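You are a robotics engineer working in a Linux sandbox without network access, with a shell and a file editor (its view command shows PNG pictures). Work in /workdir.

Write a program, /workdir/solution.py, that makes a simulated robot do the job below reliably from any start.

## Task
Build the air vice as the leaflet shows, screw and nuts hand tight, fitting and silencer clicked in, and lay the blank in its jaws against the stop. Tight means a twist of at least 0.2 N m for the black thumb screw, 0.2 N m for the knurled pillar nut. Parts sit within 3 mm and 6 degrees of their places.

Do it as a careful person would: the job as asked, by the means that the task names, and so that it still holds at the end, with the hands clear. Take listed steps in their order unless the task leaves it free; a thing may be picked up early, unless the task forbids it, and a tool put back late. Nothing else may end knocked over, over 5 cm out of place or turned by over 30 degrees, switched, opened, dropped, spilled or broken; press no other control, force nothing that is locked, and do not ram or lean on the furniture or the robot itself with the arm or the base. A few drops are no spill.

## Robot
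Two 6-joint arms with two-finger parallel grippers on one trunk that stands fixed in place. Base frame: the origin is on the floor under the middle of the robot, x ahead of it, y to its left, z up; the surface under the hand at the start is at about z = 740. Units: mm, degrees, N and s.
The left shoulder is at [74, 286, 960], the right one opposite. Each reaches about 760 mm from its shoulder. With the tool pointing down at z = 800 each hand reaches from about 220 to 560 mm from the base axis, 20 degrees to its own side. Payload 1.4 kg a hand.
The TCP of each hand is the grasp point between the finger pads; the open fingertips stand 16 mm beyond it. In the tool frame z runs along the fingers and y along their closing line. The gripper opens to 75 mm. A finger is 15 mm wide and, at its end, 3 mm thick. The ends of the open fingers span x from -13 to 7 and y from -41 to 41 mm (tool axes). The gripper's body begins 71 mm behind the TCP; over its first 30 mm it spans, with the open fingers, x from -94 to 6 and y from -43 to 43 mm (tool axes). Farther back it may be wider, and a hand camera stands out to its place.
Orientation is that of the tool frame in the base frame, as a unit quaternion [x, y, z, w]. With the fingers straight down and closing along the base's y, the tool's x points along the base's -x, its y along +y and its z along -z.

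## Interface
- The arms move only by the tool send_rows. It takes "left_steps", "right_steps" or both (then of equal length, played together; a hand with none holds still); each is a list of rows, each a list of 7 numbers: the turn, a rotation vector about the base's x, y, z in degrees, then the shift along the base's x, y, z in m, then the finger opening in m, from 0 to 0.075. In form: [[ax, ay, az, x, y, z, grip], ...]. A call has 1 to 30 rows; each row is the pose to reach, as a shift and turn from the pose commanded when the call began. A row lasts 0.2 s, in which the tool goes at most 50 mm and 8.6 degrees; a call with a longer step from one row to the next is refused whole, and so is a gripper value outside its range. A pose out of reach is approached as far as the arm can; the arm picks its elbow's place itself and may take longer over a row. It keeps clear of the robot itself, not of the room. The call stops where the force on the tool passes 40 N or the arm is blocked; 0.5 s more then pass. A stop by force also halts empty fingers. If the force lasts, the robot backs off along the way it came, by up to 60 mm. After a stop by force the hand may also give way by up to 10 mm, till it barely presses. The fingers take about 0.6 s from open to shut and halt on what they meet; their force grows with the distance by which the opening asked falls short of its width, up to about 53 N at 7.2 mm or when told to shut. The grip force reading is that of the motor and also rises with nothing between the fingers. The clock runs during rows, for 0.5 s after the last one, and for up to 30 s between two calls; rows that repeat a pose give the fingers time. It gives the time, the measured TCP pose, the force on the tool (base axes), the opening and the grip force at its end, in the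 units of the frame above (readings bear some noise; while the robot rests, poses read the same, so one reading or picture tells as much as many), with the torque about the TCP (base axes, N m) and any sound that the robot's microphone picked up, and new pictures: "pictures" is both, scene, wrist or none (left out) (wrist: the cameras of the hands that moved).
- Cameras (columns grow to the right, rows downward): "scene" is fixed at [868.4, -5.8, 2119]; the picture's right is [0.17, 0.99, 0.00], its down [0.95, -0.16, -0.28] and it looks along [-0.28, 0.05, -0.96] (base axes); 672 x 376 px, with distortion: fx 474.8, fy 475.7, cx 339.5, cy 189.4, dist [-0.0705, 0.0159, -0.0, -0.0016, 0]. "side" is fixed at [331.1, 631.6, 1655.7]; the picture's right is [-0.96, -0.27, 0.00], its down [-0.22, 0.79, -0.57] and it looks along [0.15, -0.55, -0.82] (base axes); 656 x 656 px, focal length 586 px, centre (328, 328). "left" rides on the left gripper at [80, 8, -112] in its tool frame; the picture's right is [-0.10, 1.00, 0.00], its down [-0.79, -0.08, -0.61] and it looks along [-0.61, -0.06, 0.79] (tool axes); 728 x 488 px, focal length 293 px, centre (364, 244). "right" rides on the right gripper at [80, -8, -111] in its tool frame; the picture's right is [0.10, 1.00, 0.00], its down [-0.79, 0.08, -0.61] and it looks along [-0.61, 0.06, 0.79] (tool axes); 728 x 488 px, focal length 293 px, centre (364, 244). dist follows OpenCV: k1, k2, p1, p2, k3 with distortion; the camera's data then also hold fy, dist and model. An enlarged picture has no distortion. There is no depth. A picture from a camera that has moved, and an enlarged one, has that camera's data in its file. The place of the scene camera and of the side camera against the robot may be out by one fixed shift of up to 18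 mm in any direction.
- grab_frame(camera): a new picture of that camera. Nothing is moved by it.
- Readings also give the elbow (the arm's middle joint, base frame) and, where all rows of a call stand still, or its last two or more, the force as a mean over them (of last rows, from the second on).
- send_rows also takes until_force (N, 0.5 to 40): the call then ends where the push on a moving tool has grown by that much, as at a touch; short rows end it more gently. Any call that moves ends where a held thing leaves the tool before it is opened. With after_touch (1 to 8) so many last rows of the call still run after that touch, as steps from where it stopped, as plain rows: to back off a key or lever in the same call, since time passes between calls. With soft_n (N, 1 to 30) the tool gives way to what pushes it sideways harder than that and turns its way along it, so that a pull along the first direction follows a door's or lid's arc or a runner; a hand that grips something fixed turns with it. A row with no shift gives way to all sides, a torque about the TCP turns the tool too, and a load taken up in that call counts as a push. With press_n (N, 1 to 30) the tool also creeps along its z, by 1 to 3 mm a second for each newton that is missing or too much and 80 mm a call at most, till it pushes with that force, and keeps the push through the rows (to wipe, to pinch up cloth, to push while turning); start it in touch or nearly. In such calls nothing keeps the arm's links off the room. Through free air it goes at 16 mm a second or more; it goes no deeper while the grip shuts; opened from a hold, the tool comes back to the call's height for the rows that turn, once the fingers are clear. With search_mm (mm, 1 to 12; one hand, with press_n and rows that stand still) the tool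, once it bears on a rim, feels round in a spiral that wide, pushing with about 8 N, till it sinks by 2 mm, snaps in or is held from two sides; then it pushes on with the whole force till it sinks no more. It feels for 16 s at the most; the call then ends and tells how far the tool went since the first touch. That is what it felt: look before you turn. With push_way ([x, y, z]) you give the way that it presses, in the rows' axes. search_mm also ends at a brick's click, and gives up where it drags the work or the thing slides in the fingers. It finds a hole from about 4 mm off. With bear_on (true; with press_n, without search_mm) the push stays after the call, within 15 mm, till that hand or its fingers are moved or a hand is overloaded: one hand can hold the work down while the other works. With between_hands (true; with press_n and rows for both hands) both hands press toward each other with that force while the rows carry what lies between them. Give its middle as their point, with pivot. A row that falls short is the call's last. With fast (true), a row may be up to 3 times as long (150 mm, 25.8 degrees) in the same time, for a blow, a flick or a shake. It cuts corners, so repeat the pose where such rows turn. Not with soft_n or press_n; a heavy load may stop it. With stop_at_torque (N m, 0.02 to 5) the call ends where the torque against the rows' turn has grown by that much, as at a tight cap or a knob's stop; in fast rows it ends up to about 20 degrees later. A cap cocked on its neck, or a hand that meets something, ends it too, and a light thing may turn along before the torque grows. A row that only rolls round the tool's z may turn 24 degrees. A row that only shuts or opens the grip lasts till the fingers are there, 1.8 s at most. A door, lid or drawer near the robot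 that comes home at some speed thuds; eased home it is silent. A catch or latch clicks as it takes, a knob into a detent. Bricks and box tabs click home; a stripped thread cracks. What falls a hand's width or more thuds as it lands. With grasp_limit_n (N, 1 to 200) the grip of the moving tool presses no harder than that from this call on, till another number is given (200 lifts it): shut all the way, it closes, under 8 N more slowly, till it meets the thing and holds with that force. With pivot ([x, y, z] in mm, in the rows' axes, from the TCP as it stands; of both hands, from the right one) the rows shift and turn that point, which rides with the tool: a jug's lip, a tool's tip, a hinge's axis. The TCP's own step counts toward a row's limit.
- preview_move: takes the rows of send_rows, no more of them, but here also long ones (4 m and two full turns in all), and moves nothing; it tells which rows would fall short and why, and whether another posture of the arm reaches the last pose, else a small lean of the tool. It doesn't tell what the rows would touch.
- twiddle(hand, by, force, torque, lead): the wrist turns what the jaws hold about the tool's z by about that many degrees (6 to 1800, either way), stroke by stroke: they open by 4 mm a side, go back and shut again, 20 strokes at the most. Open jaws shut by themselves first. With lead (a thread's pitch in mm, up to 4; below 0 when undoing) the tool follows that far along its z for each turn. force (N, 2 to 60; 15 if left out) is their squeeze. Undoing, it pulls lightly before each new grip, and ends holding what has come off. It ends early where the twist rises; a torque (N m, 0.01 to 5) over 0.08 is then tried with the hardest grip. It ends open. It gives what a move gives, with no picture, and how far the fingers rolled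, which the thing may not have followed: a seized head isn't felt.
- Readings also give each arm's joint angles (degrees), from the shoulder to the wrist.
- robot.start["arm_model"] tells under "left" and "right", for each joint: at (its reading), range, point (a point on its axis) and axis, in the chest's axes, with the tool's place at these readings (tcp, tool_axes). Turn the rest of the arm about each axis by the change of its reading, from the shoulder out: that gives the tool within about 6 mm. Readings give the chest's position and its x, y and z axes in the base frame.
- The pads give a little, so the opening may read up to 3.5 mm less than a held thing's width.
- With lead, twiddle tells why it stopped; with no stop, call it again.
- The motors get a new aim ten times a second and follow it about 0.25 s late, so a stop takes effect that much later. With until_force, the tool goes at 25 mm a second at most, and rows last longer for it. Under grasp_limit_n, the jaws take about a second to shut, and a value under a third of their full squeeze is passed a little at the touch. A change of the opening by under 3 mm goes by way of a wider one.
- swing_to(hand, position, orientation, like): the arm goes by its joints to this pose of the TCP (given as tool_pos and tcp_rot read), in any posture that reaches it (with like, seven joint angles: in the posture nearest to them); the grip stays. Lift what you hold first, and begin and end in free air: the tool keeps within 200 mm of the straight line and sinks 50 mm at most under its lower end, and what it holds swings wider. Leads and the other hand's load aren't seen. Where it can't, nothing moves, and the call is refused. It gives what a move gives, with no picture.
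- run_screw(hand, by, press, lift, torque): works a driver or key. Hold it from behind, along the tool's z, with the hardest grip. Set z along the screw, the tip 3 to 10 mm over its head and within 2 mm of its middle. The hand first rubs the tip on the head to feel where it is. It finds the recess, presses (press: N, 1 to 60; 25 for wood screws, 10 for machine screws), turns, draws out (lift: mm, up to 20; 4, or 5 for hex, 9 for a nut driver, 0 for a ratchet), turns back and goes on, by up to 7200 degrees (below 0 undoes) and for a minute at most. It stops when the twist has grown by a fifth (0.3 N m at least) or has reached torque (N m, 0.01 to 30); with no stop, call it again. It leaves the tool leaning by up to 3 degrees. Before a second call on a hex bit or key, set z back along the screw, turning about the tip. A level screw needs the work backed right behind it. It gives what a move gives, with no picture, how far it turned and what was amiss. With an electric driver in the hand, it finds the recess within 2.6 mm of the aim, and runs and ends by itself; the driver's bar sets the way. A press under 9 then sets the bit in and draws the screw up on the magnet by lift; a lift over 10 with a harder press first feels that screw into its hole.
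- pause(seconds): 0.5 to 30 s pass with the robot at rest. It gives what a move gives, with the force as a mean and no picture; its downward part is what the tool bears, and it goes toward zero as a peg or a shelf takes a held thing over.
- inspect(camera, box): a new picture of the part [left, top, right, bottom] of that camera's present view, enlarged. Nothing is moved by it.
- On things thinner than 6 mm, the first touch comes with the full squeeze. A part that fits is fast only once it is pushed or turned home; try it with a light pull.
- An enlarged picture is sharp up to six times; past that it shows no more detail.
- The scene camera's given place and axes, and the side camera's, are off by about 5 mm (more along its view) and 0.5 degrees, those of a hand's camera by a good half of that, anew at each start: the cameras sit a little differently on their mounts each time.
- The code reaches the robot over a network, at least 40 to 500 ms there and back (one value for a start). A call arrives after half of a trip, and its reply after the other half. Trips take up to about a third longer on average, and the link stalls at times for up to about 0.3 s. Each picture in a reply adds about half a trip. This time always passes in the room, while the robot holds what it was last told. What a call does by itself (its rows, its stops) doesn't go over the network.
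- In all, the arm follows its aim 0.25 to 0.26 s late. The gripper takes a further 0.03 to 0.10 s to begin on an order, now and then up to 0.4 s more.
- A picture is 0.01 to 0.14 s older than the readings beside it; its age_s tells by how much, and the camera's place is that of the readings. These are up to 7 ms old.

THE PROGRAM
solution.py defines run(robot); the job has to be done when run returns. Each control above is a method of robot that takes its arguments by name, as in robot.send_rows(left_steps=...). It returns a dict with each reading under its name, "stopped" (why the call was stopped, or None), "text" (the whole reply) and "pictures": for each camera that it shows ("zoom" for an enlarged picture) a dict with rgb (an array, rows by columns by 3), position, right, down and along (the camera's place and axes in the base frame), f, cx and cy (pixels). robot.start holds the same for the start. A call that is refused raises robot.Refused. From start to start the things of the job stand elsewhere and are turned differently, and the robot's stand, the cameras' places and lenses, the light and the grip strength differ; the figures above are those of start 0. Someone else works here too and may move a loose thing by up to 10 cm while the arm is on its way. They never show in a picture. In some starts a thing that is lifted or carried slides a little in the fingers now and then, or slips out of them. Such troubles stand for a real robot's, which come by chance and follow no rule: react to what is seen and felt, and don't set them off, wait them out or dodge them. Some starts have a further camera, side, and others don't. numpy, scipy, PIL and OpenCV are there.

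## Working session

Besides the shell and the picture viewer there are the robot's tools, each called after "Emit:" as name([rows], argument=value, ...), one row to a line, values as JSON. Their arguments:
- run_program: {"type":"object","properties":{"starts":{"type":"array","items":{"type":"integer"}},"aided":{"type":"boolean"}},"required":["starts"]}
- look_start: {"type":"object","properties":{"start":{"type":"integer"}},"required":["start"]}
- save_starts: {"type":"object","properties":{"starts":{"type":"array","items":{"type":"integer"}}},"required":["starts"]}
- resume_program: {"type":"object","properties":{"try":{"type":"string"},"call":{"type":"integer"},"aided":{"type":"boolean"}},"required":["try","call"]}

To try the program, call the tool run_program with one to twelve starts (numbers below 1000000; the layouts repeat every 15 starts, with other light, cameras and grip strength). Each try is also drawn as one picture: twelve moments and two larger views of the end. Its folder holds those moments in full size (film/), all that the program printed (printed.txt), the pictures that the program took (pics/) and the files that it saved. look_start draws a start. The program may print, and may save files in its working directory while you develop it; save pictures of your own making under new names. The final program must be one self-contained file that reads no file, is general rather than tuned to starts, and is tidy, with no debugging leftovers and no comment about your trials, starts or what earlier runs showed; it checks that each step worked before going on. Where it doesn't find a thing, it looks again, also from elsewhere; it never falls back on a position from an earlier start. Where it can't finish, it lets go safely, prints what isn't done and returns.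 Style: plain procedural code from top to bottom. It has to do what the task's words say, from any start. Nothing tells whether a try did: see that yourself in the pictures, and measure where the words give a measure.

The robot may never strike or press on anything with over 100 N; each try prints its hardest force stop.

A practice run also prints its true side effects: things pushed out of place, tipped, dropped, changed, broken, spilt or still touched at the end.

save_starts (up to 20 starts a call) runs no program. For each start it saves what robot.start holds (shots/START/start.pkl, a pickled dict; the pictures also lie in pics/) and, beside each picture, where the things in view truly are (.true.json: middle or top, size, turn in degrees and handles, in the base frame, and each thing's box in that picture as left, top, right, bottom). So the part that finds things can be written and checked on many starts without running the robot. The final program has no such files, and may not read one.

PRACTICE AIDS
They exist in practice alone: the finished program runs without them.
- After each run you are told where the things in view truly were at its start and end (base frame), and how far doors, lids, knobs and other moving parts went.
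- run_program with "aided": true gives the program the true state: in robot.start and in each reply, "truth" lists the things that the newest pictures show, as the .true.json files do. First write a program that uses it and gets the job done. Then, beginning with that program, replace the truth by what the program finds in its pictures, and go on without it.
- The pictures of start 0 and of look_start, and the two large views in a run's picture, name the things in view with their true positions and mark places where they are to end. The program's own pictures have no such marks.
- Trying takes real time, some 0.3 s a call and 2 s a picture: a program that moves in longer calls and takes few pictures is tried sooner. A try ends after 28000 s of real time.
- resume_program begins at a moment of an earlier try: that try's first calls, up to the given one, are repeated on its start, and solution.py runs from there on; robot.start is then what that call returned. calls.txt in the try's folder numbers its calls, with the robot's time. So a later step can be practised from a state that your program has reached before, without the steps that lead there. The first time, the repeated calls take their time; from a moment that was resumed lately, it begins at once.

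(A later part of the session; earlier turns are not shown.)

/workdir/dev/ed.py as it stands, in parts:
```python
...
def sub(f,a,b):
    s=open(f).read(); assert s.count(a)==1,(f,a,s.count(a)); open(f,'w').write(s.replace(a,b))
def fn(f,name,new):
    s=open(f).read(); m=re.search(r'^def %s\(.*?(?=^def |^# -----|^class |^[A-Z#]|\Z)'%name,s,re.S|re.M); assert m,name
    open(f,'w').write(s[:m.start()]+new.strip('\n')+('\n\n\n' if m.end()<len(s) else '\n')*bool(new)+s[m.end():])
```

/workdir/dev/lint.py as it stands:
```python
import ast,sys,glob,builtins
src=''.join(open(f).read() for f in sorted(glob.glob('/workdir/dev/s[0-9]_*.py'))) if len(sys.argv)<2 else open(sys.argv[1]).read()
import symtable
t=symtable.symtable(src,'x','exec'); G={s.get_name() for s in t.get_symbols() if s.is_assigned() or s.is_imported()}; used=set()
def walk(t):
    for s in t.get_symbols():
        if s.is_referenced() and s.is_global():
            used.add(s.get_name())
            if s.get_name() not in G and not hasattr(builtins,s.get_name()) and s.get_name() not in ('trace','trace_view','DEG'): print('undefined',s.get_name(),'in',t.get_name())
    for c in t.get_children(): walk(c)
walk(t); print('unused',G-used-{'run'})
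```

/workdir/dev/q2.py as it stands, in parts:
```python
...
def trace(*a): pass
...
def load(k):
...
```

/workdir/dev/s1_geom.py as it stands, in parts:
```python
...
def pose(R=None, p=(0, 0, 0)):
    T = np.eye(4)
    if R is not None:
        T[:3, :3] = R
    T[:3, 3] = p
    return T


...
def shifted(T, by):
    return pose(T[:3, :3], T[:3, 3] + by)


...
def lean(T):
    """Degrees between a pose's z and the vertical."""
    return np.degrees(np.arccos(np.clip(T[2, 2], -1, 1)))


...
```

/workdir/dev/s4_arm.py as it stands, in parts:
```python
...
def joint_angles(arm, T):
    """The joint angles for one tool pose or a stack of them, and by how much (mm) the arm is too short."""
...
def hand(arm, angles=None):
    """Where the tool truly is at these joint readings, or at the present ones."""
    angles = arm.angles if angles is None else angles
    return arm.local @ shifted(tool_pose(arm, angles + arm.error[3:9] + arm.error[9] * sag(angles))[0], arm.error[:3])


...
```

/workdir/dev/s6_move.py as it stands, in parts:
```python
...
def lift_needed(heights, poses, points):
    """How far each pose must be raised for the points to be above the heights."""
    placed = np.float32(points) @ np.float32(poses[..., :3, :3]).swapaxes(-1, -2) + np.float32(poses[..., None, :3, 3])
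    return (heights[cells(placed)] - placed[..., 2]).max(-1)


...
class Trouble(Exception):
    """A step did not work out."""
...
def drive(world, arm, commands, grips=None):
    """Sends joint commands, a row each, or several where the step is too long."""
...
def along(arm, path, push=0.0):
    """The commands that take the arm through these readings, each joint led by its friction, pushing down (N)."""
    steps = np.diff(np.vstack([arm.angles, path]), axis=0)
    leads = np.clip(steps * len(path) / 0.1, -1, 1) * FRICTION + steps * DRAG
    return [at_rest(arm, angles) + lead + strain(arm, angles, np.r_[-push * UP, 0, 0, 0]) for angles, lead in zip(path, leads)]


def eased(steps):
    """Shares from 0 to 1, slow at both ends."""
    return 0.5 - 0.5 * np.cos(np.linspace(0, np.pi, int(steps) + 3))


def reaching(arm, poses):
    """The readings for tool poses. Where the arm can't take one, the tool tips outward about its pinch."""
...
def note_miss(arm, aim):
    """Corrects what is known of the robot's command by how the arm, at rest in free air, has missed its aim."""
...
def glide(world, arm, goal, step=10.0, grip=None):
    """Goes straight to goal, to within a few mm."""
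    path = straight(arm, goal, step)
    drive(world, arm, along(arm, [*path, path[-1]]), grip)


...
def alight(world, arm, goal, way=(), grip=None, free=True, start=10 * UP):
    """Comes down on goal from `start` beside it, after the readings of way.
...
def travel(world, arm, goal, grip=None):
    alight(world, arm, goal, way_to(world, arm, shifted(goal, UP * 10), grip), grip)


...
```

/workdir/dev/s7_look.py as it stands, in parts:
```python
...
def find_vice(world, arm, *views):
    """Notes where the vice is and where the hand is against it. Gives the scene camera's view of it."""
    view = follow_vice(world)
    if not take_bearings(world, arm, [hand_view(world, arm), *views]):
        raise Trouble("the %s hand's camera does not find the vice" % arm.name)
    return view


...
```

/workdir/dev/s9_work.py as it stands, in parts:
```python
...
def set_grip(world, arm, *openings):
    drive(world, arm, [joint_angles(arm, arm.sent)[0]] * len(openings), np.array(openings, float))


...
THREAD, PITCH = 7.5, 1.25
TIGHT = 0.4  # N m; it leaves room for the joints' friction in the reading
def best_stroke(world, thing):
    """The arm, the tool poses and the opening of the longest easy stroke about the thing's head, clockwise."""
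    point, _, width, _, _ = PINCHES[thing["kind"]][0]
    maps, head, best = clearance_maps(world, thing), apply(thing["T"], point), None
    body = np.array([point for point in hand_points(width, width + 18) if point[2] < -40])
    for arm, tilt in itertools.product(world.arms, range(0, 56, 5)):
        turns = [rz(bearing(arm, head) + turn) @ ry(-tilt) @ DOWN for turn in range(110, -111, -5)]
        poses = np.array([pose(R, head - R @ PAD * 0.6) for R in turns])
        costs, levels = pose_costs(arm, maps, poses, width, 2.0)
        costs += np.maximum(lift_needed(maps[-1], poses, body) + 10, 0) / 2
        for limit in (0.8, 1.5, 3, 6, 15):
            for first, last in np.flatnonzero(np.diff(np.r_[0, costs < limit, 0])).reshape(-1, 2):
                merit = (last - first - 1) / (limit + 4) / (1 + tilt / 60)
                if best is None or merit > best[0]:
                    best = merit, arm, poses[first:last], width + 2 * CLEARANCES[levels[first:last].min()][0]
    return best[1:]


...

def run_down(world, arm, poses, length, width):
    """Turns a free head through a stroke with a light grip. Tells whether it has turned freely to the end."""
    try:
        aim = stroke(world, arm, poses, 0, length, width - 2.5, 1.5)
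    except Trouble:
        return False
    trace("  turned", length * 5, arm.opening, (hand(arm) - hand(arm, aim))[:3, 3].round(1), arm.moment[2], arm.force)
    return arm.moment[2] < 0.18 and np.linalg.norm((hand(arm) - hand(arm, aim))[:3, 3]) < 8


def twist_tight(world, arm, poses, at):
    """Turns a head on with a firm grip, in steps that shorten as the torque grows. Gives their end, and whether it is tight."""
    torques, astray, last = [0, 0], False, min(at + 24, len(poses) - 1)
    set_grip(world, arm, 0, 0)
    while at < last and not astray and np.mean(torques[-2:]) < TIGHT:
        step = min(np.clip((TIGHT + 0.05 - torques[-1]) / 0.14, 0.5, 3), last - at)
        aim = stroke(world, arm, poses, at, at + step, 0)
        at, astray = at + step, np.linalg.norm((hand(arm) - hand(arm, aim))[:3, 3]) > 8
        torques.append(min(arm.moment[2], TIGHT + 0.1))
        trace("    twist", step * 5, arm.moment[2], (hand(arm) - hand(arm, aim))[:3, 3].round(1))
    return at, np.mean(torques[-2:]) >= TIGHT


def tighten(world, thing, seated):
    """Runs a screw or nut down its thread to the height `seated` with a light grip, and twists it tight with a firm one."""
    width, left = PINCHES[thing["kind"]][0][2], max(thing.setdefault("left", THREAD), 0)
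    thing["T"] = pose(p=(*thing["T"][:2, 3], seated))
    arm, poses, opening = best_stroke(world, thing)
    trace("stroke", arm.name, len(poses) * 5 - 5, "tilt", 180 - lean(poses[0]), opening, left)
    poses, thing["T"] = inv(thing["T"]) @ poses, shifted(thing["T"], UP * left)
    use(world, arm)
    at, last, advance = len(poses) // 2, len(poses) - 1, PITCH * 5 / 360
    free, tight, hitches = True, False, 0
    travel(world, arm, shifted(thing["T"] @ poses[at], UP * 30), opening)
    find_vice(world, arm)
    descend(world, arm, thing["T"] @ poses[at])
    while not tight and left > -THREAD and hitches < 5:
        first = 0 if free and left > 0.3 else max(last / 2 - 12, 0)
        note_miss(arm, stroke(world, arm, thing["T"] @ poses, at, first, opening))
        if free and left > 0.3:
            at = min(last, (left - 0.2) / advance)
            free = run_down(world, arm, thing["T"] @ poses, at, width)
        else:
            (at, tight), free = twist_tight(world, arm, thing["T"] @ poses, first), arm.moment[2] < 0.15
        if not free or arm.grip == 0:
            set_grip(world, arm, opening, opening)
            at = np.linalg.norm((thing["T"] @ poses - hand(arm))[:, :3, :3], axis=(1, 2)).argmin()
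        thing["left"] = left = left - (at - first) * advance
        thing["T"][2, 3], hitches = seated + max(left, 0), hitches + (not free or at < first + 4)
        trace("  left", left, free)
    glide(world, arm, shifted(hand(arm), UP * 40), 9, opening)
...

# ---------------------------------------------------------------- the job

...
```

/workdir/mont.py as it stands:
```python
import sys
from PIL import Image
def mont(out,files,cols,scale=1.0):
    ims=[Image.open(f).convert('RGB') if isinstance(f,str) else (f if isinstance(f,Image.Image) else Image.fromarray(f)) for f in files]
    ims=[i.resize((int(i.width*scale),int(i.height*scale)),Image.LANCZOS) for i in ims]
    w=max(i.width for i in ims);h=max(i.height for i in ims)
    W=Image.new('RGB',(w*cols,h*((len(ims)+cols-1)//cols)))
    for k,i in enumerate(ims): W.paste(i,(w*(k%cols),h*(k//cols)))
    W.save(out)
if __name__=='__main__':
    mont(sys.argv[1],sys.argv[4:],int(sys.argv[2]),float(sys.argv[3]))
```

```bash
cd /workdir/dev; cat ed.py; rm -rf ../bak; mkdir ../bak; cp s*.py ../bak/; python3 - <<'E'
from ed import *
f='s9_work.py'
sub(f,'''        costs += np.maximum(lift_needed(maps[-1], poses, body) + 10, 0) / 2
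        for limit in (0.8, 1.5, 3, 6, 15):''','''        costs += np.maximum(lift_needed(maps[-1], poses, body) + 25, 0) / 4
        for limit in np.geomspace(0.5, 20, 14):''')
fn(f,'stroke','''def arc(arm, poses, first, last):
    """The readings on the way through the poses from one index to another, which need not be whole."""
    joints = reaching(arm, poses).T
    elbow = np.interp(np.linspace(first, last, 9), range(len(poses)), joints[2])
    steps = first + eased(max(abs(last - first) / 3.2, np.abs(np.diff(elbow)).sum() / 3))[1:] * (last - first)
    return np.transpose([np.interp(steps, range(len(poses)), joint) for joint in joints])


def stroke(world, arm, poses, first, last, grip, push=0.0):
    """Grips a head and turns it from one index of the poses to another. Tells whether the hand has kept to its way."""
    path = arc(arm, poses, first, last)
    try:
        drive(world, arm, [joint_angles(arm, arm.sent)[0]] * (grip != arm.grip) + along(arm, [*path, path[-1]], push), grip)
    except Trouble:
        return False
    trace("  turned" if grip else "    twist", (last - first) * 5, arm.moment[2], (hand(arm) - hand(arm, path[-1]))[:3, 3].round(1), arm.opening, arm.force)
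    return np.linalg.norm((hand(arm) - hand(arm, path[-1]))[:3, 3]) < 8


def swing_back(world, arm, poses, first, last):
    """Takes the open hand over a head from one index of the poses to another. Tells whether it has come down freely there."""
    rise = reaching(arm, [shifted(hand(arm), UP * z) for z in (4, 10)]) if (hand(arm) - poses[first])[2, 3] < 10 else []
    alight(world, arm, poses[last], [*rise, *arc(arm, pose(p=UP * 14) @ poses, first, last)], free=False)
    landed = np.linalg.norm((hand(arm) - poses[last])[:3, 3]) < 6
    if landed:
        note_miss(arm, reaching(arm, [poses[last]])[0])
    return landed
''')
import re
s=open(f).read()
a=s.index('def run_down'); b=s.index('# ---------------------------------------------------------------- the job')
s=s[:a]+'''def twist_tight(world, arm, poses, at):
    """Turns a head on with a firm grip, in steps that shorten as the torque grows. Tells whether it is tight."""
    torques, steady, last = [0, 0], True, min(at + 24, len(poses) - 1)
    while at < last and steady and np.mean(torques[-2:]) < TIGHT:
        step = min(np.clip((TIGHT + 0.05 - torques[-1]) / 0.14, 0.5, 3), last - at)
        steady, at = stroke(world, arm, poses, at, at + step, 0), at + step
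        torques.append(min(arm.moment[2], TIGHT + 0.1))
    return steady and np.mean(torques[-2:]) >= TIGHT


def tighten(world, thing, seated):
    """Runs a screw or nut down its thread to the height `seated` with a light grip, and twists it tight with a firm one."""
    width, left = PINCHES[thing["kind"]][0][2], max(thing.setdefault("left", THREAD), 0)
    thing["T"] = pose(p=(*thing["T"][:2, 3], seated))
    arm, poses, opening = best_stroke(world, thing)
    trace("stroke", arm.name, len(poses) * 5 - 5, "tilt", 180 - lean(poses[0]), opening, left)
    poses, thing["T"] = inv(thing["T"]) @ poses, shifted(thing["T"], UP * left)
    use(world, arm)
    last, advance = len(poses) - 1, PITCH * 5 / 360
    steady, free, tight, hitches = False, True, False, 0
    while not tight and left > -THREAD and hitches < 8:
        if not steady:
            at = last // 2
            travel(world, arm, shifted(thing["T"] @ poses[at], UP * 30), opening)
            find_vice(world, arm)
        light = free and left > 0.3
        first = 0 if light else max(last // 2 - 12, 0)
        steady = swing_back(world, arm, thing["T"] @ poses, at, first)
        if steady:
            if light:
                end = min(last, round((left - 0.15) / advance))
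                steady = stroke(world, arm, thing["T"] @ poses, 0, end, width - 2.5, 1.5 * (left > THREAD - PITCH))
            else:
                tight = twist_tight(world, arm, thing["T"] @ poses, first)
            free = arm.moment[2] < 0.17
            at = np.linalg.norm((thing["T"] @ poses - hand(arm))[:, :3, :3], axis=(1, 2)).argmin()
            thing["left"] = left = left - (at - first) * advance
            thing["T"][2, 3] = seated + max(left, 0)
            set_grip(world, arm, opening)
        hitches += not (steady and free and at > first + 3)
        trace("  left", left, steady and free)
    glide(world, arm, shifted(hand(arm), UP * 40), 9)
    if not tight:
        raise Trouble("the %s does not come tight" % thing["kind"])
    return arm


'''+s[b:]
open(f,'w').write(s)
E
python3 lint.py; cd ..; W=110 dev/G 041_start49 448 458
```

```text
import re
def sub(f,a,b):
    s=open(f).read(); assert s.count(a)==1,(f,a,s.count(a)); open(f,'w').write(s.replace(a,b))
def fn(f,name,new):
    s=open(f).read(); m=re.search(r'^def %s\(.*?(?=^def |^# -----|^class |^[A-Z#]|\Z)'%name,s,re.S|re.M); assert m,name
    open(f,'w').write(s[:m.start()]+new.strip('\n')+('\n\n\n' if m.end()<len(s) else '\n')*bool(new)+s[m.end():])
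unused {'PLATE'}
448 alight [-0.7 0.4 -1.5 0.3 0.4 -0.1] J3 63 False
448 peck 0 [-0.6 -1. 2.3] early 0
449 bear 1 0.00 [-0.7 0.3 1.] [-5. 1.6 2.4]
449 height 1.27 of 5.80
450 bear 3 1.50 [-0.9 0.2 -0.1] [-5.4 2. 2.7]
450 height 0.30 of 5.80
454 vice 0.81 199 [0.01 -0.04 0. -0. 0. -0.03]
455 bearings left 0.92 802 [0.09 0.36 -0.63 0.09 -0.19 -0.14] [2.09 4.76 3.37 -0.22 0.01 -0.36 0.76 -0.22 -4.4
455 HOME? nut 0.83 207 [0.45 1.26 -0.42 -0.11 0.09 0.01]
455 stroke left 60 tilt 50.00 38.00 7.50
456 alight [0.7 0. 0.6 0. 0.2 -0.2] J3 62 True
457 vice 0.81 167 [-0.2 -0. 0. -0. 0. 0.08]
458 bearings left 0.90 413 [-0.31 0.73 -1.25 0.15 -0.09 -0.16] [2.04 4.75 3.37 -0.21 -0.02 -0.42 0.74 -0.22 -4
```

```bash
cd /workdir; W=115 dev/G 041_start45 835 1010 alight bearings vice bear closely group gripped | head -80
```

```text
835 peck 0 [-0.9 0.3 12.3] early 0
836 height 3.15 of 13.60
837 height -0.36 of 13.60
842 HOME? pin 0.87 149 [-0.34 1.54 -1.12 -0.88 -0.47 0.]
842 DONE pin
842 nudge blank right -2.49 [-52. 14. 0.] [16. 80. 52. -20. -17. -80.] 65.00 [36. -10. 10.]
849 nudged [-50.18 8.27 -1.06] [0.1 0. 1.6]
852 plan blank right rough pick 6.30 direct 2002.00 1.33 via 6.75 tilt 50.04 J3 44.29
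857 site False 5.75 [420. 60. 740.] gap 9
860 held blank 0.97 323 [-0.45 -0.14 0.31 2.39 0.5 2.1]
861 peck 0 [-3.3 3.1 1.6] early 0
863 plan blank left pick 0.06 direct 1.33 1.33 via 1000.00 tilt 20.00 J3 100.57
871 site True 1.32 [553. 212. 797.] gap 6.50
875 held blank 0.95 385 [0.05 -0.07 -0.01 -0.08 0.37 0.04]
876 peck 0 [0.3 0.4 4.1] early 0
877 height 1.53 of 5
878 height 0.85 of 5
883 HOME? blank 0.94 351 [0. 3.67 -0.6 0.02 0.11 0.15]
887 HOME? blank 0.93 369 [-0.03 2.74 0.38 -0.9 0.23 0.24]
891 HOME? blank 0.94 334 [0.33 3.42 -0.57 -0.07 -0.32 -0.07]
891 plan blank left pick 0.81 direct 1.33 1.33 via 1000.00 tilt 19.94 J3 71.08
896 site True 1.32 [553. 212. 797.] gap 6.50
900 held blank 0.93 383 [0.23 -0.06 -0.75 0.07 0.65 0.01]
901 peck 0 [-0.2 0.9 2.3] early 0.30
902 height 0.69 of 4.70
907 HOME? blank 0.92 350 [-0.08 2.46 -0.6 0.04 0.11 0.07]
911 HOME? blank 0.96 335 [0.24 2.24 -0.62 -0.08 -0.3 -0.14]
915 HOME? blank 0.93 362 [-0.11 1.71 0.26 -0.84 0.2 0.12]
915 plan blank left pick 0.66 direct 1.33 1.33 via 1000.00 tilt 19.16 J3 69.94
920 site True 1.32 [553. 212. 797.] gap 6.50
924 held blank 0.96 384 [0.11 -0.03 -0.88 0.08 0.6 0.2]
925 peck 0 [0.1 1.5 3.7] early 0.34
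926 height 1.23 of 4.66
927 height 0.87 of 4.66
932 HOME? blank 0.93 352 [-0.25 2.8 -0.67 0.05 0.11 0.04]
936 HOME? blank 0.93 339 [-0.5 2.08 0.21 -0.98 -0.75 -0.65]
940 HOME? blank 0.91 389 [0.44 2.13 -0.75 -0.22 -0.35 -0.01]
940 plan blank left pick 0.88 direct 1.33 1.33 via 1000.00 tilt 19.78 J3 71.50
945 site True 1.32 [553. 212. 797.] gap 6.50
949 held blank 0.95 387 [0. -0.01 -0.81 -0.03 0.63 -0.03]
950 peck 0 [0. 1. 3.] early 0
951 height 1.67 of 5
952 height 2.07 of 5
953 height 1.95 of 5
955 TROUBLE the blank does not sit right
972 HOME? blank 0.95 353 [-0.89 2.41 -0.25 -0.84 -0.29 -0.06]
976 HOME? blank 0.95 370 [-1. 2.31 0.03 -0.78 0.23 0.34]
976 plan blank left pick 0.66 direct 1.33 1.33 via 1000.00 tilt 19.23 J3 69.81
981 site True 1.32 [553. 212. 797.] gap 6.50
985 held blank 0.96 389 [-0.01 -0.03 -1.01 0.08 0.58 0.13]
986 peck 0 [-0.1 0.7 3.4] early 0.38
987 height 0.58 of 4.62
992 HOME? blank 0.93 352 [0.55 3.19 -0.69 -0.02 0.1 -0.02]
996 HOME? blank 0.90 384 [1.34 2.42 -0.8 -0.22 -0.35 -0.08]
1000 HOME? blank 0.96 310 [-0.17 2.73 -0.32 -0.16 0.32 0.02]
1000 plan blank left pick 0.69 direct 1.33 1.33 via 1000.00 tilt 19.85 J3 71.10
1005 site True 1.32 [553. 212. 797.] gap 6.50
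1009 held blank 0.93 390 [0.54 -0.04 -0.57 0.01 0.7 0.12]
1010 peck 0 [0.5 1.4 3.2] early 0.44
```

```bash
cd /workdir; python3 -c "
import json
j=json.load(open('shots/0/pics/'+sorted(f for f in __import__('os').listdir('shots/0/pics') if f.endswith('true.json'))[2]))
print(j.keys()); print([t for t in j['things'] if 'blank' in t['name'] or 'stop' in t['name']])"; for r in 032_start17 032_start29 040_start36 040_start39 041_start38 041_start49; do grep -E "HOME\? (pin|blank)" runs/$r/log.txt | sed -E 's/ +/ /g' | cut -c1-100 | head -6; done
```

```text
dict_keys(['time_s', 'things'])
[{'name': 'orange tipped stop pin', 'centre': [407.0, -133.0, 777.0], 'size': [10.0, 10.0, 66.0], 'yaw': -90.0, 'tilt': 0, 'foot_top_z': [744.0, 810.0], 'box': [273, 167, 279, 176]}, {'name': 'trial blank', 'centre': [737.0, -74.0, 750.0], 'size': [64.0, 56.0, 19.0], 'yaw': 75.0, 'tilt': 0, 'foot_top_z': [740.0, 759.0], 'box': [299, 270, 324, 294]}]
[541 1241s 1386r] HOME? pin 0.89 173 [-0.4 -0.52 1.22 0.33 -0.45 0. ]
[558 1272s 1427r] HOME? blank 0.89 382 [-0.77 0.87 0.23 -0.89 0.1 0.04]
[689 1601s 1970r] HOME? pin 0.90 156 [-0.07 1.36 -1.14 -0.33 0.09 0. ]
[724 1686s 2047r] HOME? blank 0.94 370 [ 0.27 3.17 -0.71 -0.07 0.01 0.05]
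[728 1692s 2052r] HOME? blank 0.95 366 [ 0.19 3.08 0.31 -0.88 0.29 -0.06]
[732 1697s 2057r] HOME? blank 0.90 410 [ 0.6 2.79 -0.56 -0.56 -0.42 -0.17]
[748 1728s 2093r] HOME? blank 0.90 369 [-0.01 1.48 0.11 -1.04 -0.14 -0.28]
[875 2004s 1755r] HOME? pin 0.94 168 [-0.1 0.69 -0.77 -0.39 -0.25 -0.01]
[939 2174s 1902r] HOME? blank 0.95 360 [-0.35 2.5 -0.22 -0.85 -0.16 -0.19]
[943 2180s 1907r] HOME? blank 0.98 365 [-1.49 2.5 -1.88 0.17 0.74 0.08]
[947 2187s 1912r] HOME? blank 0.92 398 [ 0.63 2.38 -0.88 -0.27 -0.31 -0.12]
[963 2219s 1946r] HOME? blank 0.95 347 [ 0.69 2.82 -0.16 -0.88 -0.16 -0.32]
[967 2225s 1951r] HOME? blank 0.98 359 [-0.51 2.88 -1.81 0.09 0.76 -0. ]
[806 1755s 1540r] HOME? pin 0.92 150 [-0.16 1.07 -0.79 -0.64 -0.07 0. ]
[840 1836s 1600r] HOME? blank 0.93 321 [-0.38 2.16 -0.2 -0.97 -0.24 -0. ]
[844 1842s 1604r] HOME? blank 0.97 326 [-1.12 2.21 -1.31 -0.43 0.65 0.41]
[848 1848s 1608r] HOME? blank 0.82 429 [-0.61 2.23 0.19 0.12 0.11 0.29]
[864 1878s 1637r] HOME? blank 0.95 325 [ 0.1 1.03 -0.88 -0.01 0.07 0.03]
[725 1715s 1737r] HOME? pin 0.90 151 [-0.64 0.93 -0.89 -0.33 -0.32 0. ]
[758 1798s 1798r] HOME? blank 0.94 392 [-0.62 1.56 -0.92 -0.01 -0.01 0.07]
[762 1804s 1802r] HOME? blank 0.94 370 [-1.07 1.11 -2.09 -1.21 0.24 0.15]
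[1191 2526s 2636r] HOME? pin 0.87 145 [ 1.12 1.23 -1.11 -0.54 0.41 -0. ]
[1210 2569s 2672r] HOME? blank 0.96 331 [-0.58 0.67 0.04 -0.12 0.26 0.1 ]
```

```bash
cd /workdir; W=125 dev/G 041_start49 1045 1230 alight bearings vice bear closely group gripped height | head -60
```

```text
1049 site True 0.72 [616. -54. 796.] gap 9
1053 held fitting 0.89 128 [-0.97 0.01 1.61 0.06 2.33 -0.09]
1054 peck 0 [1. -0.3 7.3] early 0
1056 TEXT heard: snap
1061 HOME? fitting 0.90 128 [1.99 0.65 -0.03 0.1 -0.33 -0.22]
1061 DONE fitting
1061 plan pin right pick 0.18 direct 0.36 0.01 via 1000.00 tilt 34.95 J3 79.70
1064 plan pin right pick 0.12 direct 0.36 0.01 via 1000.00 tilt 28.13 J3 89.21
1069 site True 0.36 [489. 57. 748.] gap 9
1073 held pin 0.71 156 [-2.29 0.13 -0.1 -0.24 3.18 0.18]
1074 peck 0 [4.9 10.5 26.9] early 0
1076 peck 1 [4.2 9.1 26.9] early 0
1078 peck 2 [3.2 7.2 26.9] early 0
1080 peck 3 [2.9 6. 26.9] early 0
1085 held pin 0.74 158 [0.26 -0.03 -0.52 0.02 -0.6 -0.01]
1086 peck 4 [0.2 0. 15.7] early 0
1088 peck 5 [0.4 -0.3 13.9] early 0
1090 peck 6 [-0. -0. 13.8] early 0
1092 peck 7 [-0. -0.1 13.8] early 0
1097 held pin 0.72 153 [0.93 -0.08 -1.7 -0.06 -2.25 0.06]
1098 peck 8 [0.4 0.3 14.4] early 0
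1100 peck 9 [0.4 0.3 14.4] early 0
1102 peck 10 [0.9 0.3 14.6] early 0
1104 peck 11 [0.7 0.4 14.5] early 0
1109 held pin 0.70 152 [-0.2 0.05 0.4 0.05 -0.19 -0.04]
1110 peck 12 [0.5 0.8 14.8] early 0
1112 peck 13 [0.8 0.8 14.2] early 0
1114 peck 14 [0.3 0.9 14.1] early 0
1116 peck 15 [0.9 0.4 14.7] early 0
1121 held pin 0.68 150 [-0.21 -0. 0.18 -0.06 -1.1 0.04]
1122 peck 16 [0.3 1.8 14.1] early 0
1124 peck 17 [0.5 2. 14.8] early 0
1126 peck 18 [1.1 1.4 14.7] early 0
1128 peck 19 [0.4 2. 15.7] early 0
1129 TROUBLE the pin does not go into its place
1129 site False 0.17 [449. -104. 745.] gap 9
1132 rack 0.81 402 [-1.34 1.54 -1.43 0.25 0.18 0.01]
1132 held pin 0.62 175 [3.98 0.03 3.2 0.1 1.92 -0.08]
1132 held pin 0.58 213 [6.16 -0.16 0.18 -2.11 0.86 -3.09]
1133 peck 0 [2.5 0.5 22.6] early 0
1135 peck 1 [2.1 1.1 22.3] early 0
1137 peck 2 [2.3 1.6 22.4] early 0
1139 peck 3 [2.3 2.2 22.3] early 0
1143 rack 0.88 414 [0.45 0.18 0.08 -0.03 -0.07 0.02]
1143 held pin 0.70 195 [2.51 0.24 9.6 0.14 2.48 0.01]
1144 peck 4 [-4.3 -0.5 13.4] early 0
1146 peck 5 [-0.8 -0.5 13.2] early 0
1148 peck 6 [-2.7 1.3 13.6] early 0
1150 peck 7 [-0.1 -2.2 7.3] early 0
1157 rack 0.91 397 [-0.09 -0.24 -0.26 -0.02 0.04 -0.12]
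1157 held pin 0.88 200 [0.6 0.03 1.66 -0.04 -1.41 0.03]
1158 peck 8 [0.1 -0.6 9.5] early 0
1173 plan pin left pick 0.13 direct 0.27 0.01 via 1000.00 tilt 30.02 J3 66.09
1179 site True 0.26 [489. 57. 748.] gap 9
1183 held pin 0.86 148 [-0.62 -0.04 -0.8 0.05 1.45 -0.03]
1184 peck 0 [-0. 0.6 12.] early 0
1191 HOME? pin 0.87 145 [1.12 1.23 -1.11 -0.54 0.41 -0.]
1191 DONE pin
1191 plan blank right pick 0.41 direct 2.56 1.70 via 1000.00 tilt 48.99 J3 62.99
1199 site True 2.04 [472. 25. 797.] gap 6.50
```

```bash
cd /workdir; W=125 dev/G 041_start49 1061 1073 alight bearings vice; python3 mont.py v/m.png 2 0.8 runs/041_start49/o/106[3-7]*closely* runs/041_start49/o/1073*held*; ls runs/041_start49/o/106[3-7]* runs/041_start49/o/1073*
```

```text
1061 HOME? fitting 0.90 128 [1.99 0.65 -0.03 0.1 -0.33 -0.22]
1061 DONE fitting
1061 plan pin right pick 0.18 direct 0.36 0.01 via 1000.00 tilt 34.95 J3 79.70
1063 closely pin 0.36 161 [-3.69 7.68 -3.54 -0.52 0.9 11.3]
1064 closely pin 0.71 145 [-3.48 6.53 -1.03 -7.13 0.51 16.08]
1064 plan pin right pick 0.12 direct 0.36 0.01 via 1000.00 tilt 28.13 J3 89.21
1066 closely pin 0.61 171 [2.64 -4.6 -0.43 6.65 1.12 -0.01]
1068 gripped 8.40 [-0.13 -0.89 -0.5 0.06 0.05 -0.08]
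1069 site True 0.36 [489. 57. 748.] gap 9
1073 held pin 0.71 156 [-2.29 0.13 -0.1 -0.24 3.18 0.18]
runs/041_start49/o/1063_101_closely.jpg
runs/041_start49/o/1064_102_closely.jpg
runs/041_start49/o/1066_103_closely.jpg
runs/041_start49/o/1073_104_held.jpg
runs/041_start49/o/1073_105_held.jpg
```

View /workdir/v/m.png

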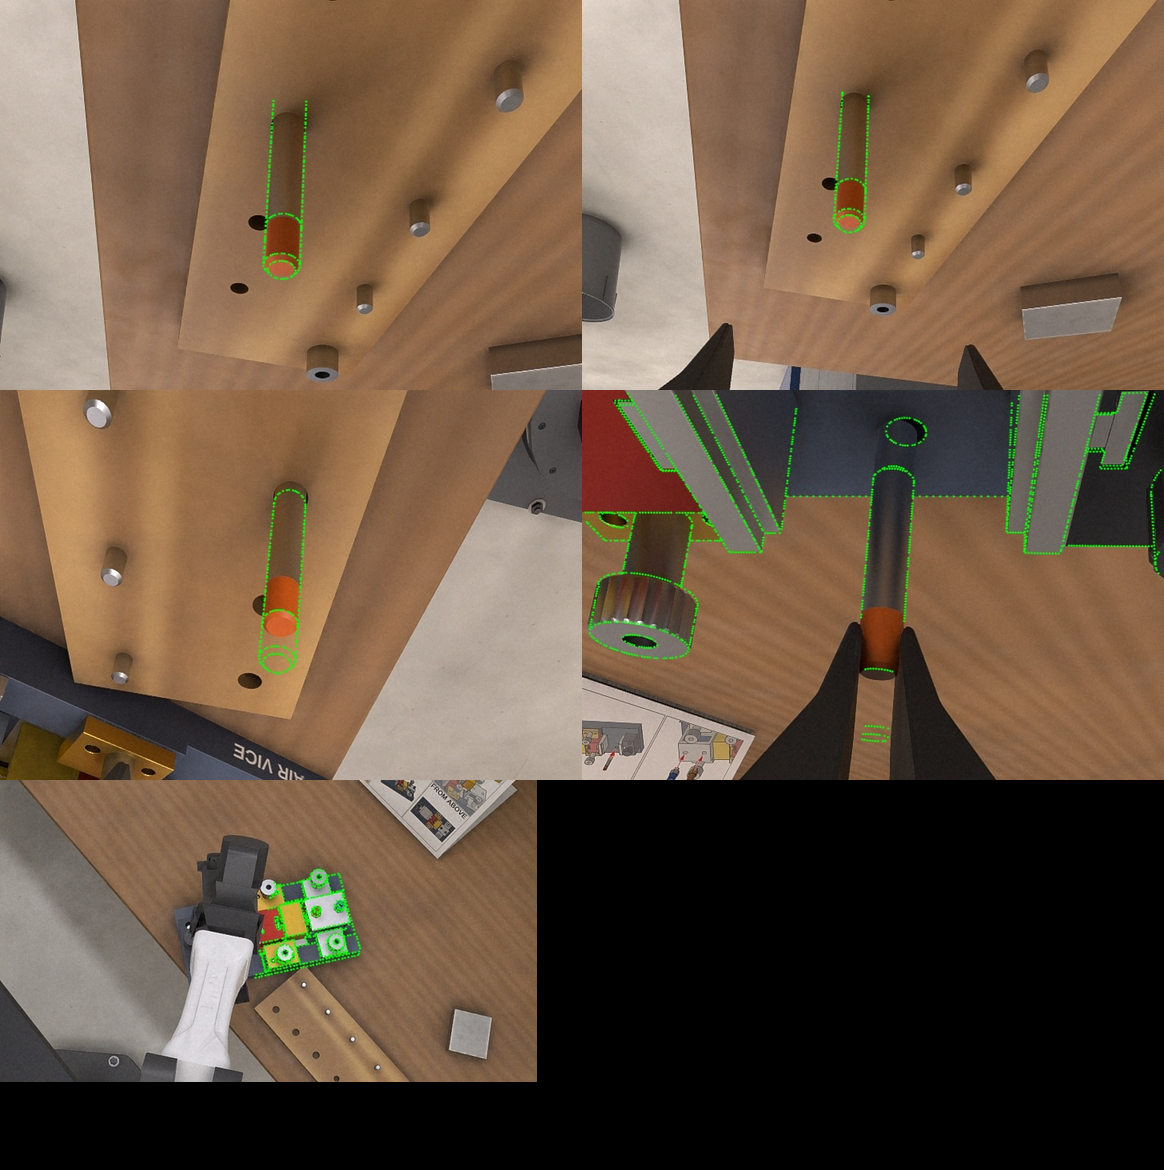

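```bash
cd /workdir; sed -n '/^def visible_edges/,$p' dev/s3_vision.py; for k in closely held; do cat runs/04[01]_*/log.txt | awk -v k=$k '$4==k{a[$5]=a[$5]" "int($6*100)} END{for(i in a)print k,i,a[i]}'; done | cut -c1-200
```

```text
def visible_edges(view, things, blockers, pixels=4.0, most=500):
    """Edge points of the things that the view should show: points, directions, the things' doubts."""
    eye = view["T"][:3, 3]
    parts = [outline(thing, eye) for thing in things]
    points, directions, gaps = (np.concatenate(column) for column in zip(*parts))
    doubts = np.concatenate([np.full(len(p[0]), t.get("doubt", 0) if len(things) > 1 else 0)
                             for p, t in zip(parts, things)])
    at, depth = project(view, points)
    share = np.linalg.norm(project(view, points + directions * gaps[:, None])[0] - at, axis=1) / pixels
    share = np.minimum(share, 1) * ((depth > 20) & (at > 3).all(1) & (at < view["size"] - 4).all(1))
    share *= min(1, 2 * most / (share.sum() + 1e-9))
    keep = np.flatnonzero(np.arange(len(share)) * 0.618034 % 1 < share)
    keep = keep[~hidden(points[keep], eye, list(things) + list(blockers))]
    return points[keep], directions[keep], doubts[keep]


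def edge_normals(view, points, directions):
    at = project(view, points)[0]
    along = unit(project(view, points + 0.05 * directions)[0] - at)
    return at, along[:, ::-1] * [-1, 1]


def edges_across(view, at, normals, reach):
    """For each pixel, the offsets and strengths (0 to 1) of the sharp steps along its normal."""
    level = int(np.clip(np.log2(reach / 5), 0, 3))
    scale = 2 ** level
    steps = np.arange(-int(reach / scale) - 5, int(reach / scale) + 6)
    grid = at[:, None] / scale + steps[:, None] * normals[:, None]
    image = halved(view, level)
    rows = [cv2.remap(image, (grid + side * (normals[:, ::-1] * [1, -1])[:, None]).astype(np.float32), None,
                      cv2.INTER_LINEAR, borderMode=cv2.BORDER_REPLICATE).astype(np.float32)
            for side in (-1.8, -0.6, 0.6, 1.8)]
    kernel = np.array([[0.10, 0.08, -0.25, -0.55, 0, 0.55, 0.25, -0.08, -0.10]], np.float32)
    step = np.linalg.norm(cv2.filter2D(sum(rows) / 4, -1, kernel), axis=2)[:, 3:-3]
    slant = np.linalg.norm(cv2.blur(rows[3] + rows[2] - rows[1] - rows[0], (3, 1)), axis=2)[:, 4:-4] / 4
    before, here, after = step[:, :-2], step[:, 1:-1], step[:, 2:]
    peak = (here > before) & (here >= after)
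    offsets = steps[4:-4] + np.where(peak, (after - before) / (2 * (2 * here - before - after) + 1e-6), 0)
    grain = view_grain(view) / scale ** 0.7 + 0.8
    power = (here / (grain + 1.2 * slant)) ** 3
    strength = peak * power / (1 + power) * (here > 0.3 * cv2.dilate(here, np.ones((1, 9), np.uint8)))
    return offsets * scale, strength * (0.7 + 0.3 * here / (here + 6 * grain))


def view_grain(view):
    if "grain" not in view["cache"]:
        rows = view["image"][::6].astype(np.float32)
        view["cache"]["grain"] = 0.9 * np.median(np.linalg.norm(rows[:, 2:] - rows[:, :-2], axis=2))
    return view["cache"]["grain"]


def moved(things, X):
    return [dict(thing, T=X @ thing["T"]) for thing in things]


def fit(things, views, blockers, prior, pivot, reach, start=np.eye(4), most=500):
    """Finds the motion X of the things, taken as one body, that lays their edges on the pictures'.

    prior is X's covariance about pivot, reach how far off (mm) start may be. Gives X, what the
    pictures alone know of it, the share of the edges that were found and their number.
    """
    X, stiffness = start, np.linalg.inv(prior)
    scales = [view["f"] / np.linalg.norm(apply(X, pivot) - view["T"][:3, 3]) for view in views]
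    stages = int(np.clip(np.ceil(np.log2(reach * max(scales) / 2)), 1, 5))
    for stage in range(stages + 1):
        if stage in (0, stages - 1):
            seen = [visible_edges(view, moved(things, X), blockers, most=most) for view in views]
            seen_at = X
        data = []
        for view, scale, (points, directions, doubts) in zip(views, scales, seen):
            if len(points) > 3:
                since = X @ inv(seen_at)
                width = 2.0 if stage == stages else max(reach * scale / 2 ** stage, 2.5)
                at, normals = edge_normals(view, apply(since, points), directions @ since[:3, :3].T)
                slack = doubts * view["f"] / project(view, points)[1]
                data.append((view, apply(inv(seen_at), points), at, normals, np.hypot(width / 2, slack), slack,
                             *edges_across(view, at, normals, width + min(2 * slack.max(), 5))))
        for _ in range(4):
            known, pull, found, count = np.zeros((6, 6)), np.zeros(6), 0.0, 0
            for view, points, at, normals, width, slack, offsets, strength in data:
                points = apply(X, points)
                now, depth = project(view, points)
                miss = offsets - ((now - at) * normals).sum(1)[:, None]
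                weights = strength * np.exp(-0.5 * (miss / width[:, None]) ** 2)
                total = weights.sum(1)
                error = (weights ** 2 * miss).sum(1) / ((weights ** 2).sum(1) + 1e-12)
                push = np.c_[normals * view["f"], -((now - view["c"]) * normals).sum(1)] / depth[:, None]
                push = push @ view["T"][:3, :3].T
                J = np.c_[push, np.cross(points - apply(X, pivot), push)]
                trust = total ** 2 / (total ** 2 + 0.08) / (0.6 * width ** 3 + 12 * slack ** 2)
                known += J.T @ (J * trust[:, None])
                pull += J.T @ (trust * error)
                found += np.minimum(weights.max(1) * 1.4, 1).sum()
                count += len(points)
            twist = np.linalg.solve(known + stiffness, pull - stiffness @ pose_twist(X, pivot))
            X = twist_pose(twist, apply(X, pivot)) @ X
    twist = pose_twist(X, pivot)
    odd = max(twist @ stiffness @ twist - 16, 0)
    return dict(X=X, known=known, support=found / max(count, 1) - 0.006 * odd, count=count)


def edge_maps(view, level):
    """Eight maps (0 to 255) of how clearly an edge of each direction runs close by each pixel."""
    if ("edges", level) not in view["cache"]:
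        image = halved(view, level).astype(np.float32)
        image = cv2.GaussianBlur(image, (0, 0), 0.7) - 0.9 * cv2.GaussianBlur(image, (0, 0), 2.2)
        gx, gy = cv2.Sobel(image, -1, 1, 0), cv2.Sobel(image, -1, 0, 1)
        xx, yy, xy = (cv2.transform(g, np.ones((1, 3))) for g in (gx * gx, gy * gy, gx * gy))
        energy = np.hypot(xx - yy, 2 * xy) + 1e-6
        clear = energy / (energy + (3.2 * view_grain(view) / 1.6 ** level + 7) ** 2)
        clear *= energy > 0.25 * cv2.dilate(energy, np.ones((5, 5), np.uint8))
        cosine, sine = (xx - yy) / energy, 2 * xy / energy
        maps = []
        for angle in np.arange(8) * np.pi / 4:
            match = np.clip((cosine * float(np.cos(angle)) + sine * float(np.sin(angle)) - 0.55) * 3, 0, 1)
            near = cv2.GaussianBlur(cv2.dilate(match * clear, np.ones((3, 3), np.uint8)), (0, 0), 1.0)
            maps.append(np.clip(near - 0.6 * cv2.blur(near, (21, 21)), 0, 1) * 255)
        view["cache"]["edges", level] = np.array(maps, np.uint8)
    return view["cache"]["edges", level]


def edge_scores(view, points, directions, level, reach):
    """How well the edge points match the picture for each shift (in pixels of that level)."""
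    stride = len(points) // 200 + 1
    at, normals = edge_normals(view, points[::stride], directions[::stride])
    channels = np.rint(np.arctan2(normals[:, 1], normals[:, 0]) * 8 / np.pi).astype(int) % 8
    maps, total = edge_maps(view, level), np.zeros((2 * reach + 1,) * 2, np.uint16)
    for channel, (u, v) in zip(channels, np.rint(at / 2 ** level - reach).astype(int).tolist()):
        u0, u1, v0, v1 = max(u, 0), min(u + len(total), maps.shape[2]), max(v, 0), min(v + len(total), maps.shape[1])
        if u0 < u1 and v0 < v1:
            total[v0 - v:v1 - v, u0 - u:u1 - u] += maps[channel, v0:v1, u0:u1]
    return total / (255 * len(at))


def search(things, views, blockers, prior, pivot, tries, level=1):
    """Like fit, where the prior is too wide for it: tries poses from the prior in the first view."""
    view, random = views[0], np.random.default_rng(1)
    points, directions, _ = visible_edges(view, things, blockers, 4.0, 200)
    if len(points) < 8:
        return dict(X=np.eye(4), known=np.zeros((6, 6)), support=0.0, count=0)
    centre = points[np.linalg.norm(points - np.median(points, axis=0), axis=1).argmin()]
    home, depth = project(view, centre)
    H = np.array([project(view, apply(twist_pose(1e-3 * e, pivot), centre))[0] - home for e in np.eye(6)]).T * 1e3
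    in_picture = H @ prior @ H.T
    gain = prior @ H.T @ np.linalg.inv(in_picture)
    reach = int(min(3.2 * np.sqrt(np.linalg.eigvalsh(in_picture).max()), 220) / 2 ** level) + 2
    shifts = (np.mgrid[-reach:reach + 1, -reach:reach + 1][::-1].transpose(1, 2, 0)) * 2 ** level
    unlikely = 0.004 * ((shifts @ np.linalg.inv(in_picture)) * shifts).sum(2)
    guesses = []
    for i in range(tries):
        twist = np.linalg.cholesky(prior) @ random.standard_normal(6) * (i > 0)
        twist -= gain @ H @ twist
        X = twist_pose(twist, pivot)
        scores = edge_scores(view, apply(X, points), directions @ X[:3, :3].T, level, reach) - unlikely
        aim = project(view, apply(X, centre))[0] + shifts.reshape(-1, 2)[scores.argmax()]
        for _ in range(2):
            twist += gain @ (aim - project(view, apply(twist_pose(twist, pivot), centre))[0])
        guesses.append((scores.max(), twist_pose(twist, pivot)))
    guesses.sort(key=lambda guess: -guess[0])
    fits = [fit(things, views, blockers, prior, pivot, 5 * 2 ** level * depth / view["f"], X, 250)
            for _, X in guesses[:1 + tries // 12]]
    best = max(fits, key=lambda f: f["support"] * min(1, f["count"] / (0.6 * len(points))))
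    return fit(things, views, blockers, prior, pivot, 3 * depth / view["f"], best["X"])
closely fixed  95 96 93 94 96 92 89 91 94
closely guard  96 95 90 94 85 94 92 94 90 89 87 89 97 57 92 92
closely fitting  90 90 91 77 93 88
closely nut  75 82 80 84 72 72 74 70 65 72 83 78 56 48 81 51 83 47 81 51 83 53 83 68 66 75 85 82 85 64 80 74 64 80 81 65 83 85 78 70 79
closely dowel  90 79 91 97 89 69 96 79 85 87 88 94 90 81 81 68 84 87 72 91 83
closely pin  95 93 79 78 36 71 61 95
closely soft  94 96 98 93 97 92 89 87 93 89 88 87 87 94 90 95 81
closely blank  67 24 49 67 40 72 92 84 98 98 94 82 95 96 94 96 94 98 82 95 95 95 96 94 95 92 95 95 94 92
closely cylinder  89 92 92 87 91 89 12 20 87 92 91
closely silencer  68 83 79 86 78 67 72 73 83 83 81 73
closely slider  93 91 88 89 90 91 86 87 22 28 90 92
closely screw  73 72 68 28 43 33 37 86 72 77 42 47 66 76 68 69 72 70 65 79 79
closely keeper  92 91 99 92 95 94 96 98 96 90 98 98 99 95 96 87 92 91 95 91 42 92 86 99 91 97 81 92 79 82 83 86 82 81 81 94 94 88 95 94 90 95 97
held fixed  93 95 93 92 87 92 89 90 91
held guard  76 89 74 85 73 91 80 86 88 73 92 93
held fitting  88 92 93 94 89
held nut  81 86 87 81 84 84 78 79 84 88 88 81 83 80 82 84 72 74 79 64 97 82 81 87 59 67 96 84 86 83 78
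held dowel  97 89 91 97 91 87 94 78 82 93 75 97 93 84 86 87 82 93 92 89 91 89
held pin  95 94 90 91 71 74 72 70 68 62 57 70 88 86
held soft  93 87 95 91 91 99 74 81 99 95 81 74 97 85 86 81 99
held blank  93 97 97 98 99 99 98 99 92 97 95 93 96 95 96 93 96 94 96 96 96 95
held cylinder  87 79 95 90 92 86 90 91 88
held silencer  76 87 76 78 80 65 56 55 53 48 74 75 78 91 67 71 71 68
held slider  93 90 89 89 86 88 89 81 84 86
held screw  86 80 92 47 49 46 46 46 47 45 42 48 48 43 49 42 46 49 50 55 49 70 80 85 79 86 78 74 88 74 77 85
held keeper  89 94 94 96 95 96 96 92 96 68 95 91 91 88 88 89 91 88 93 90 85 94
```

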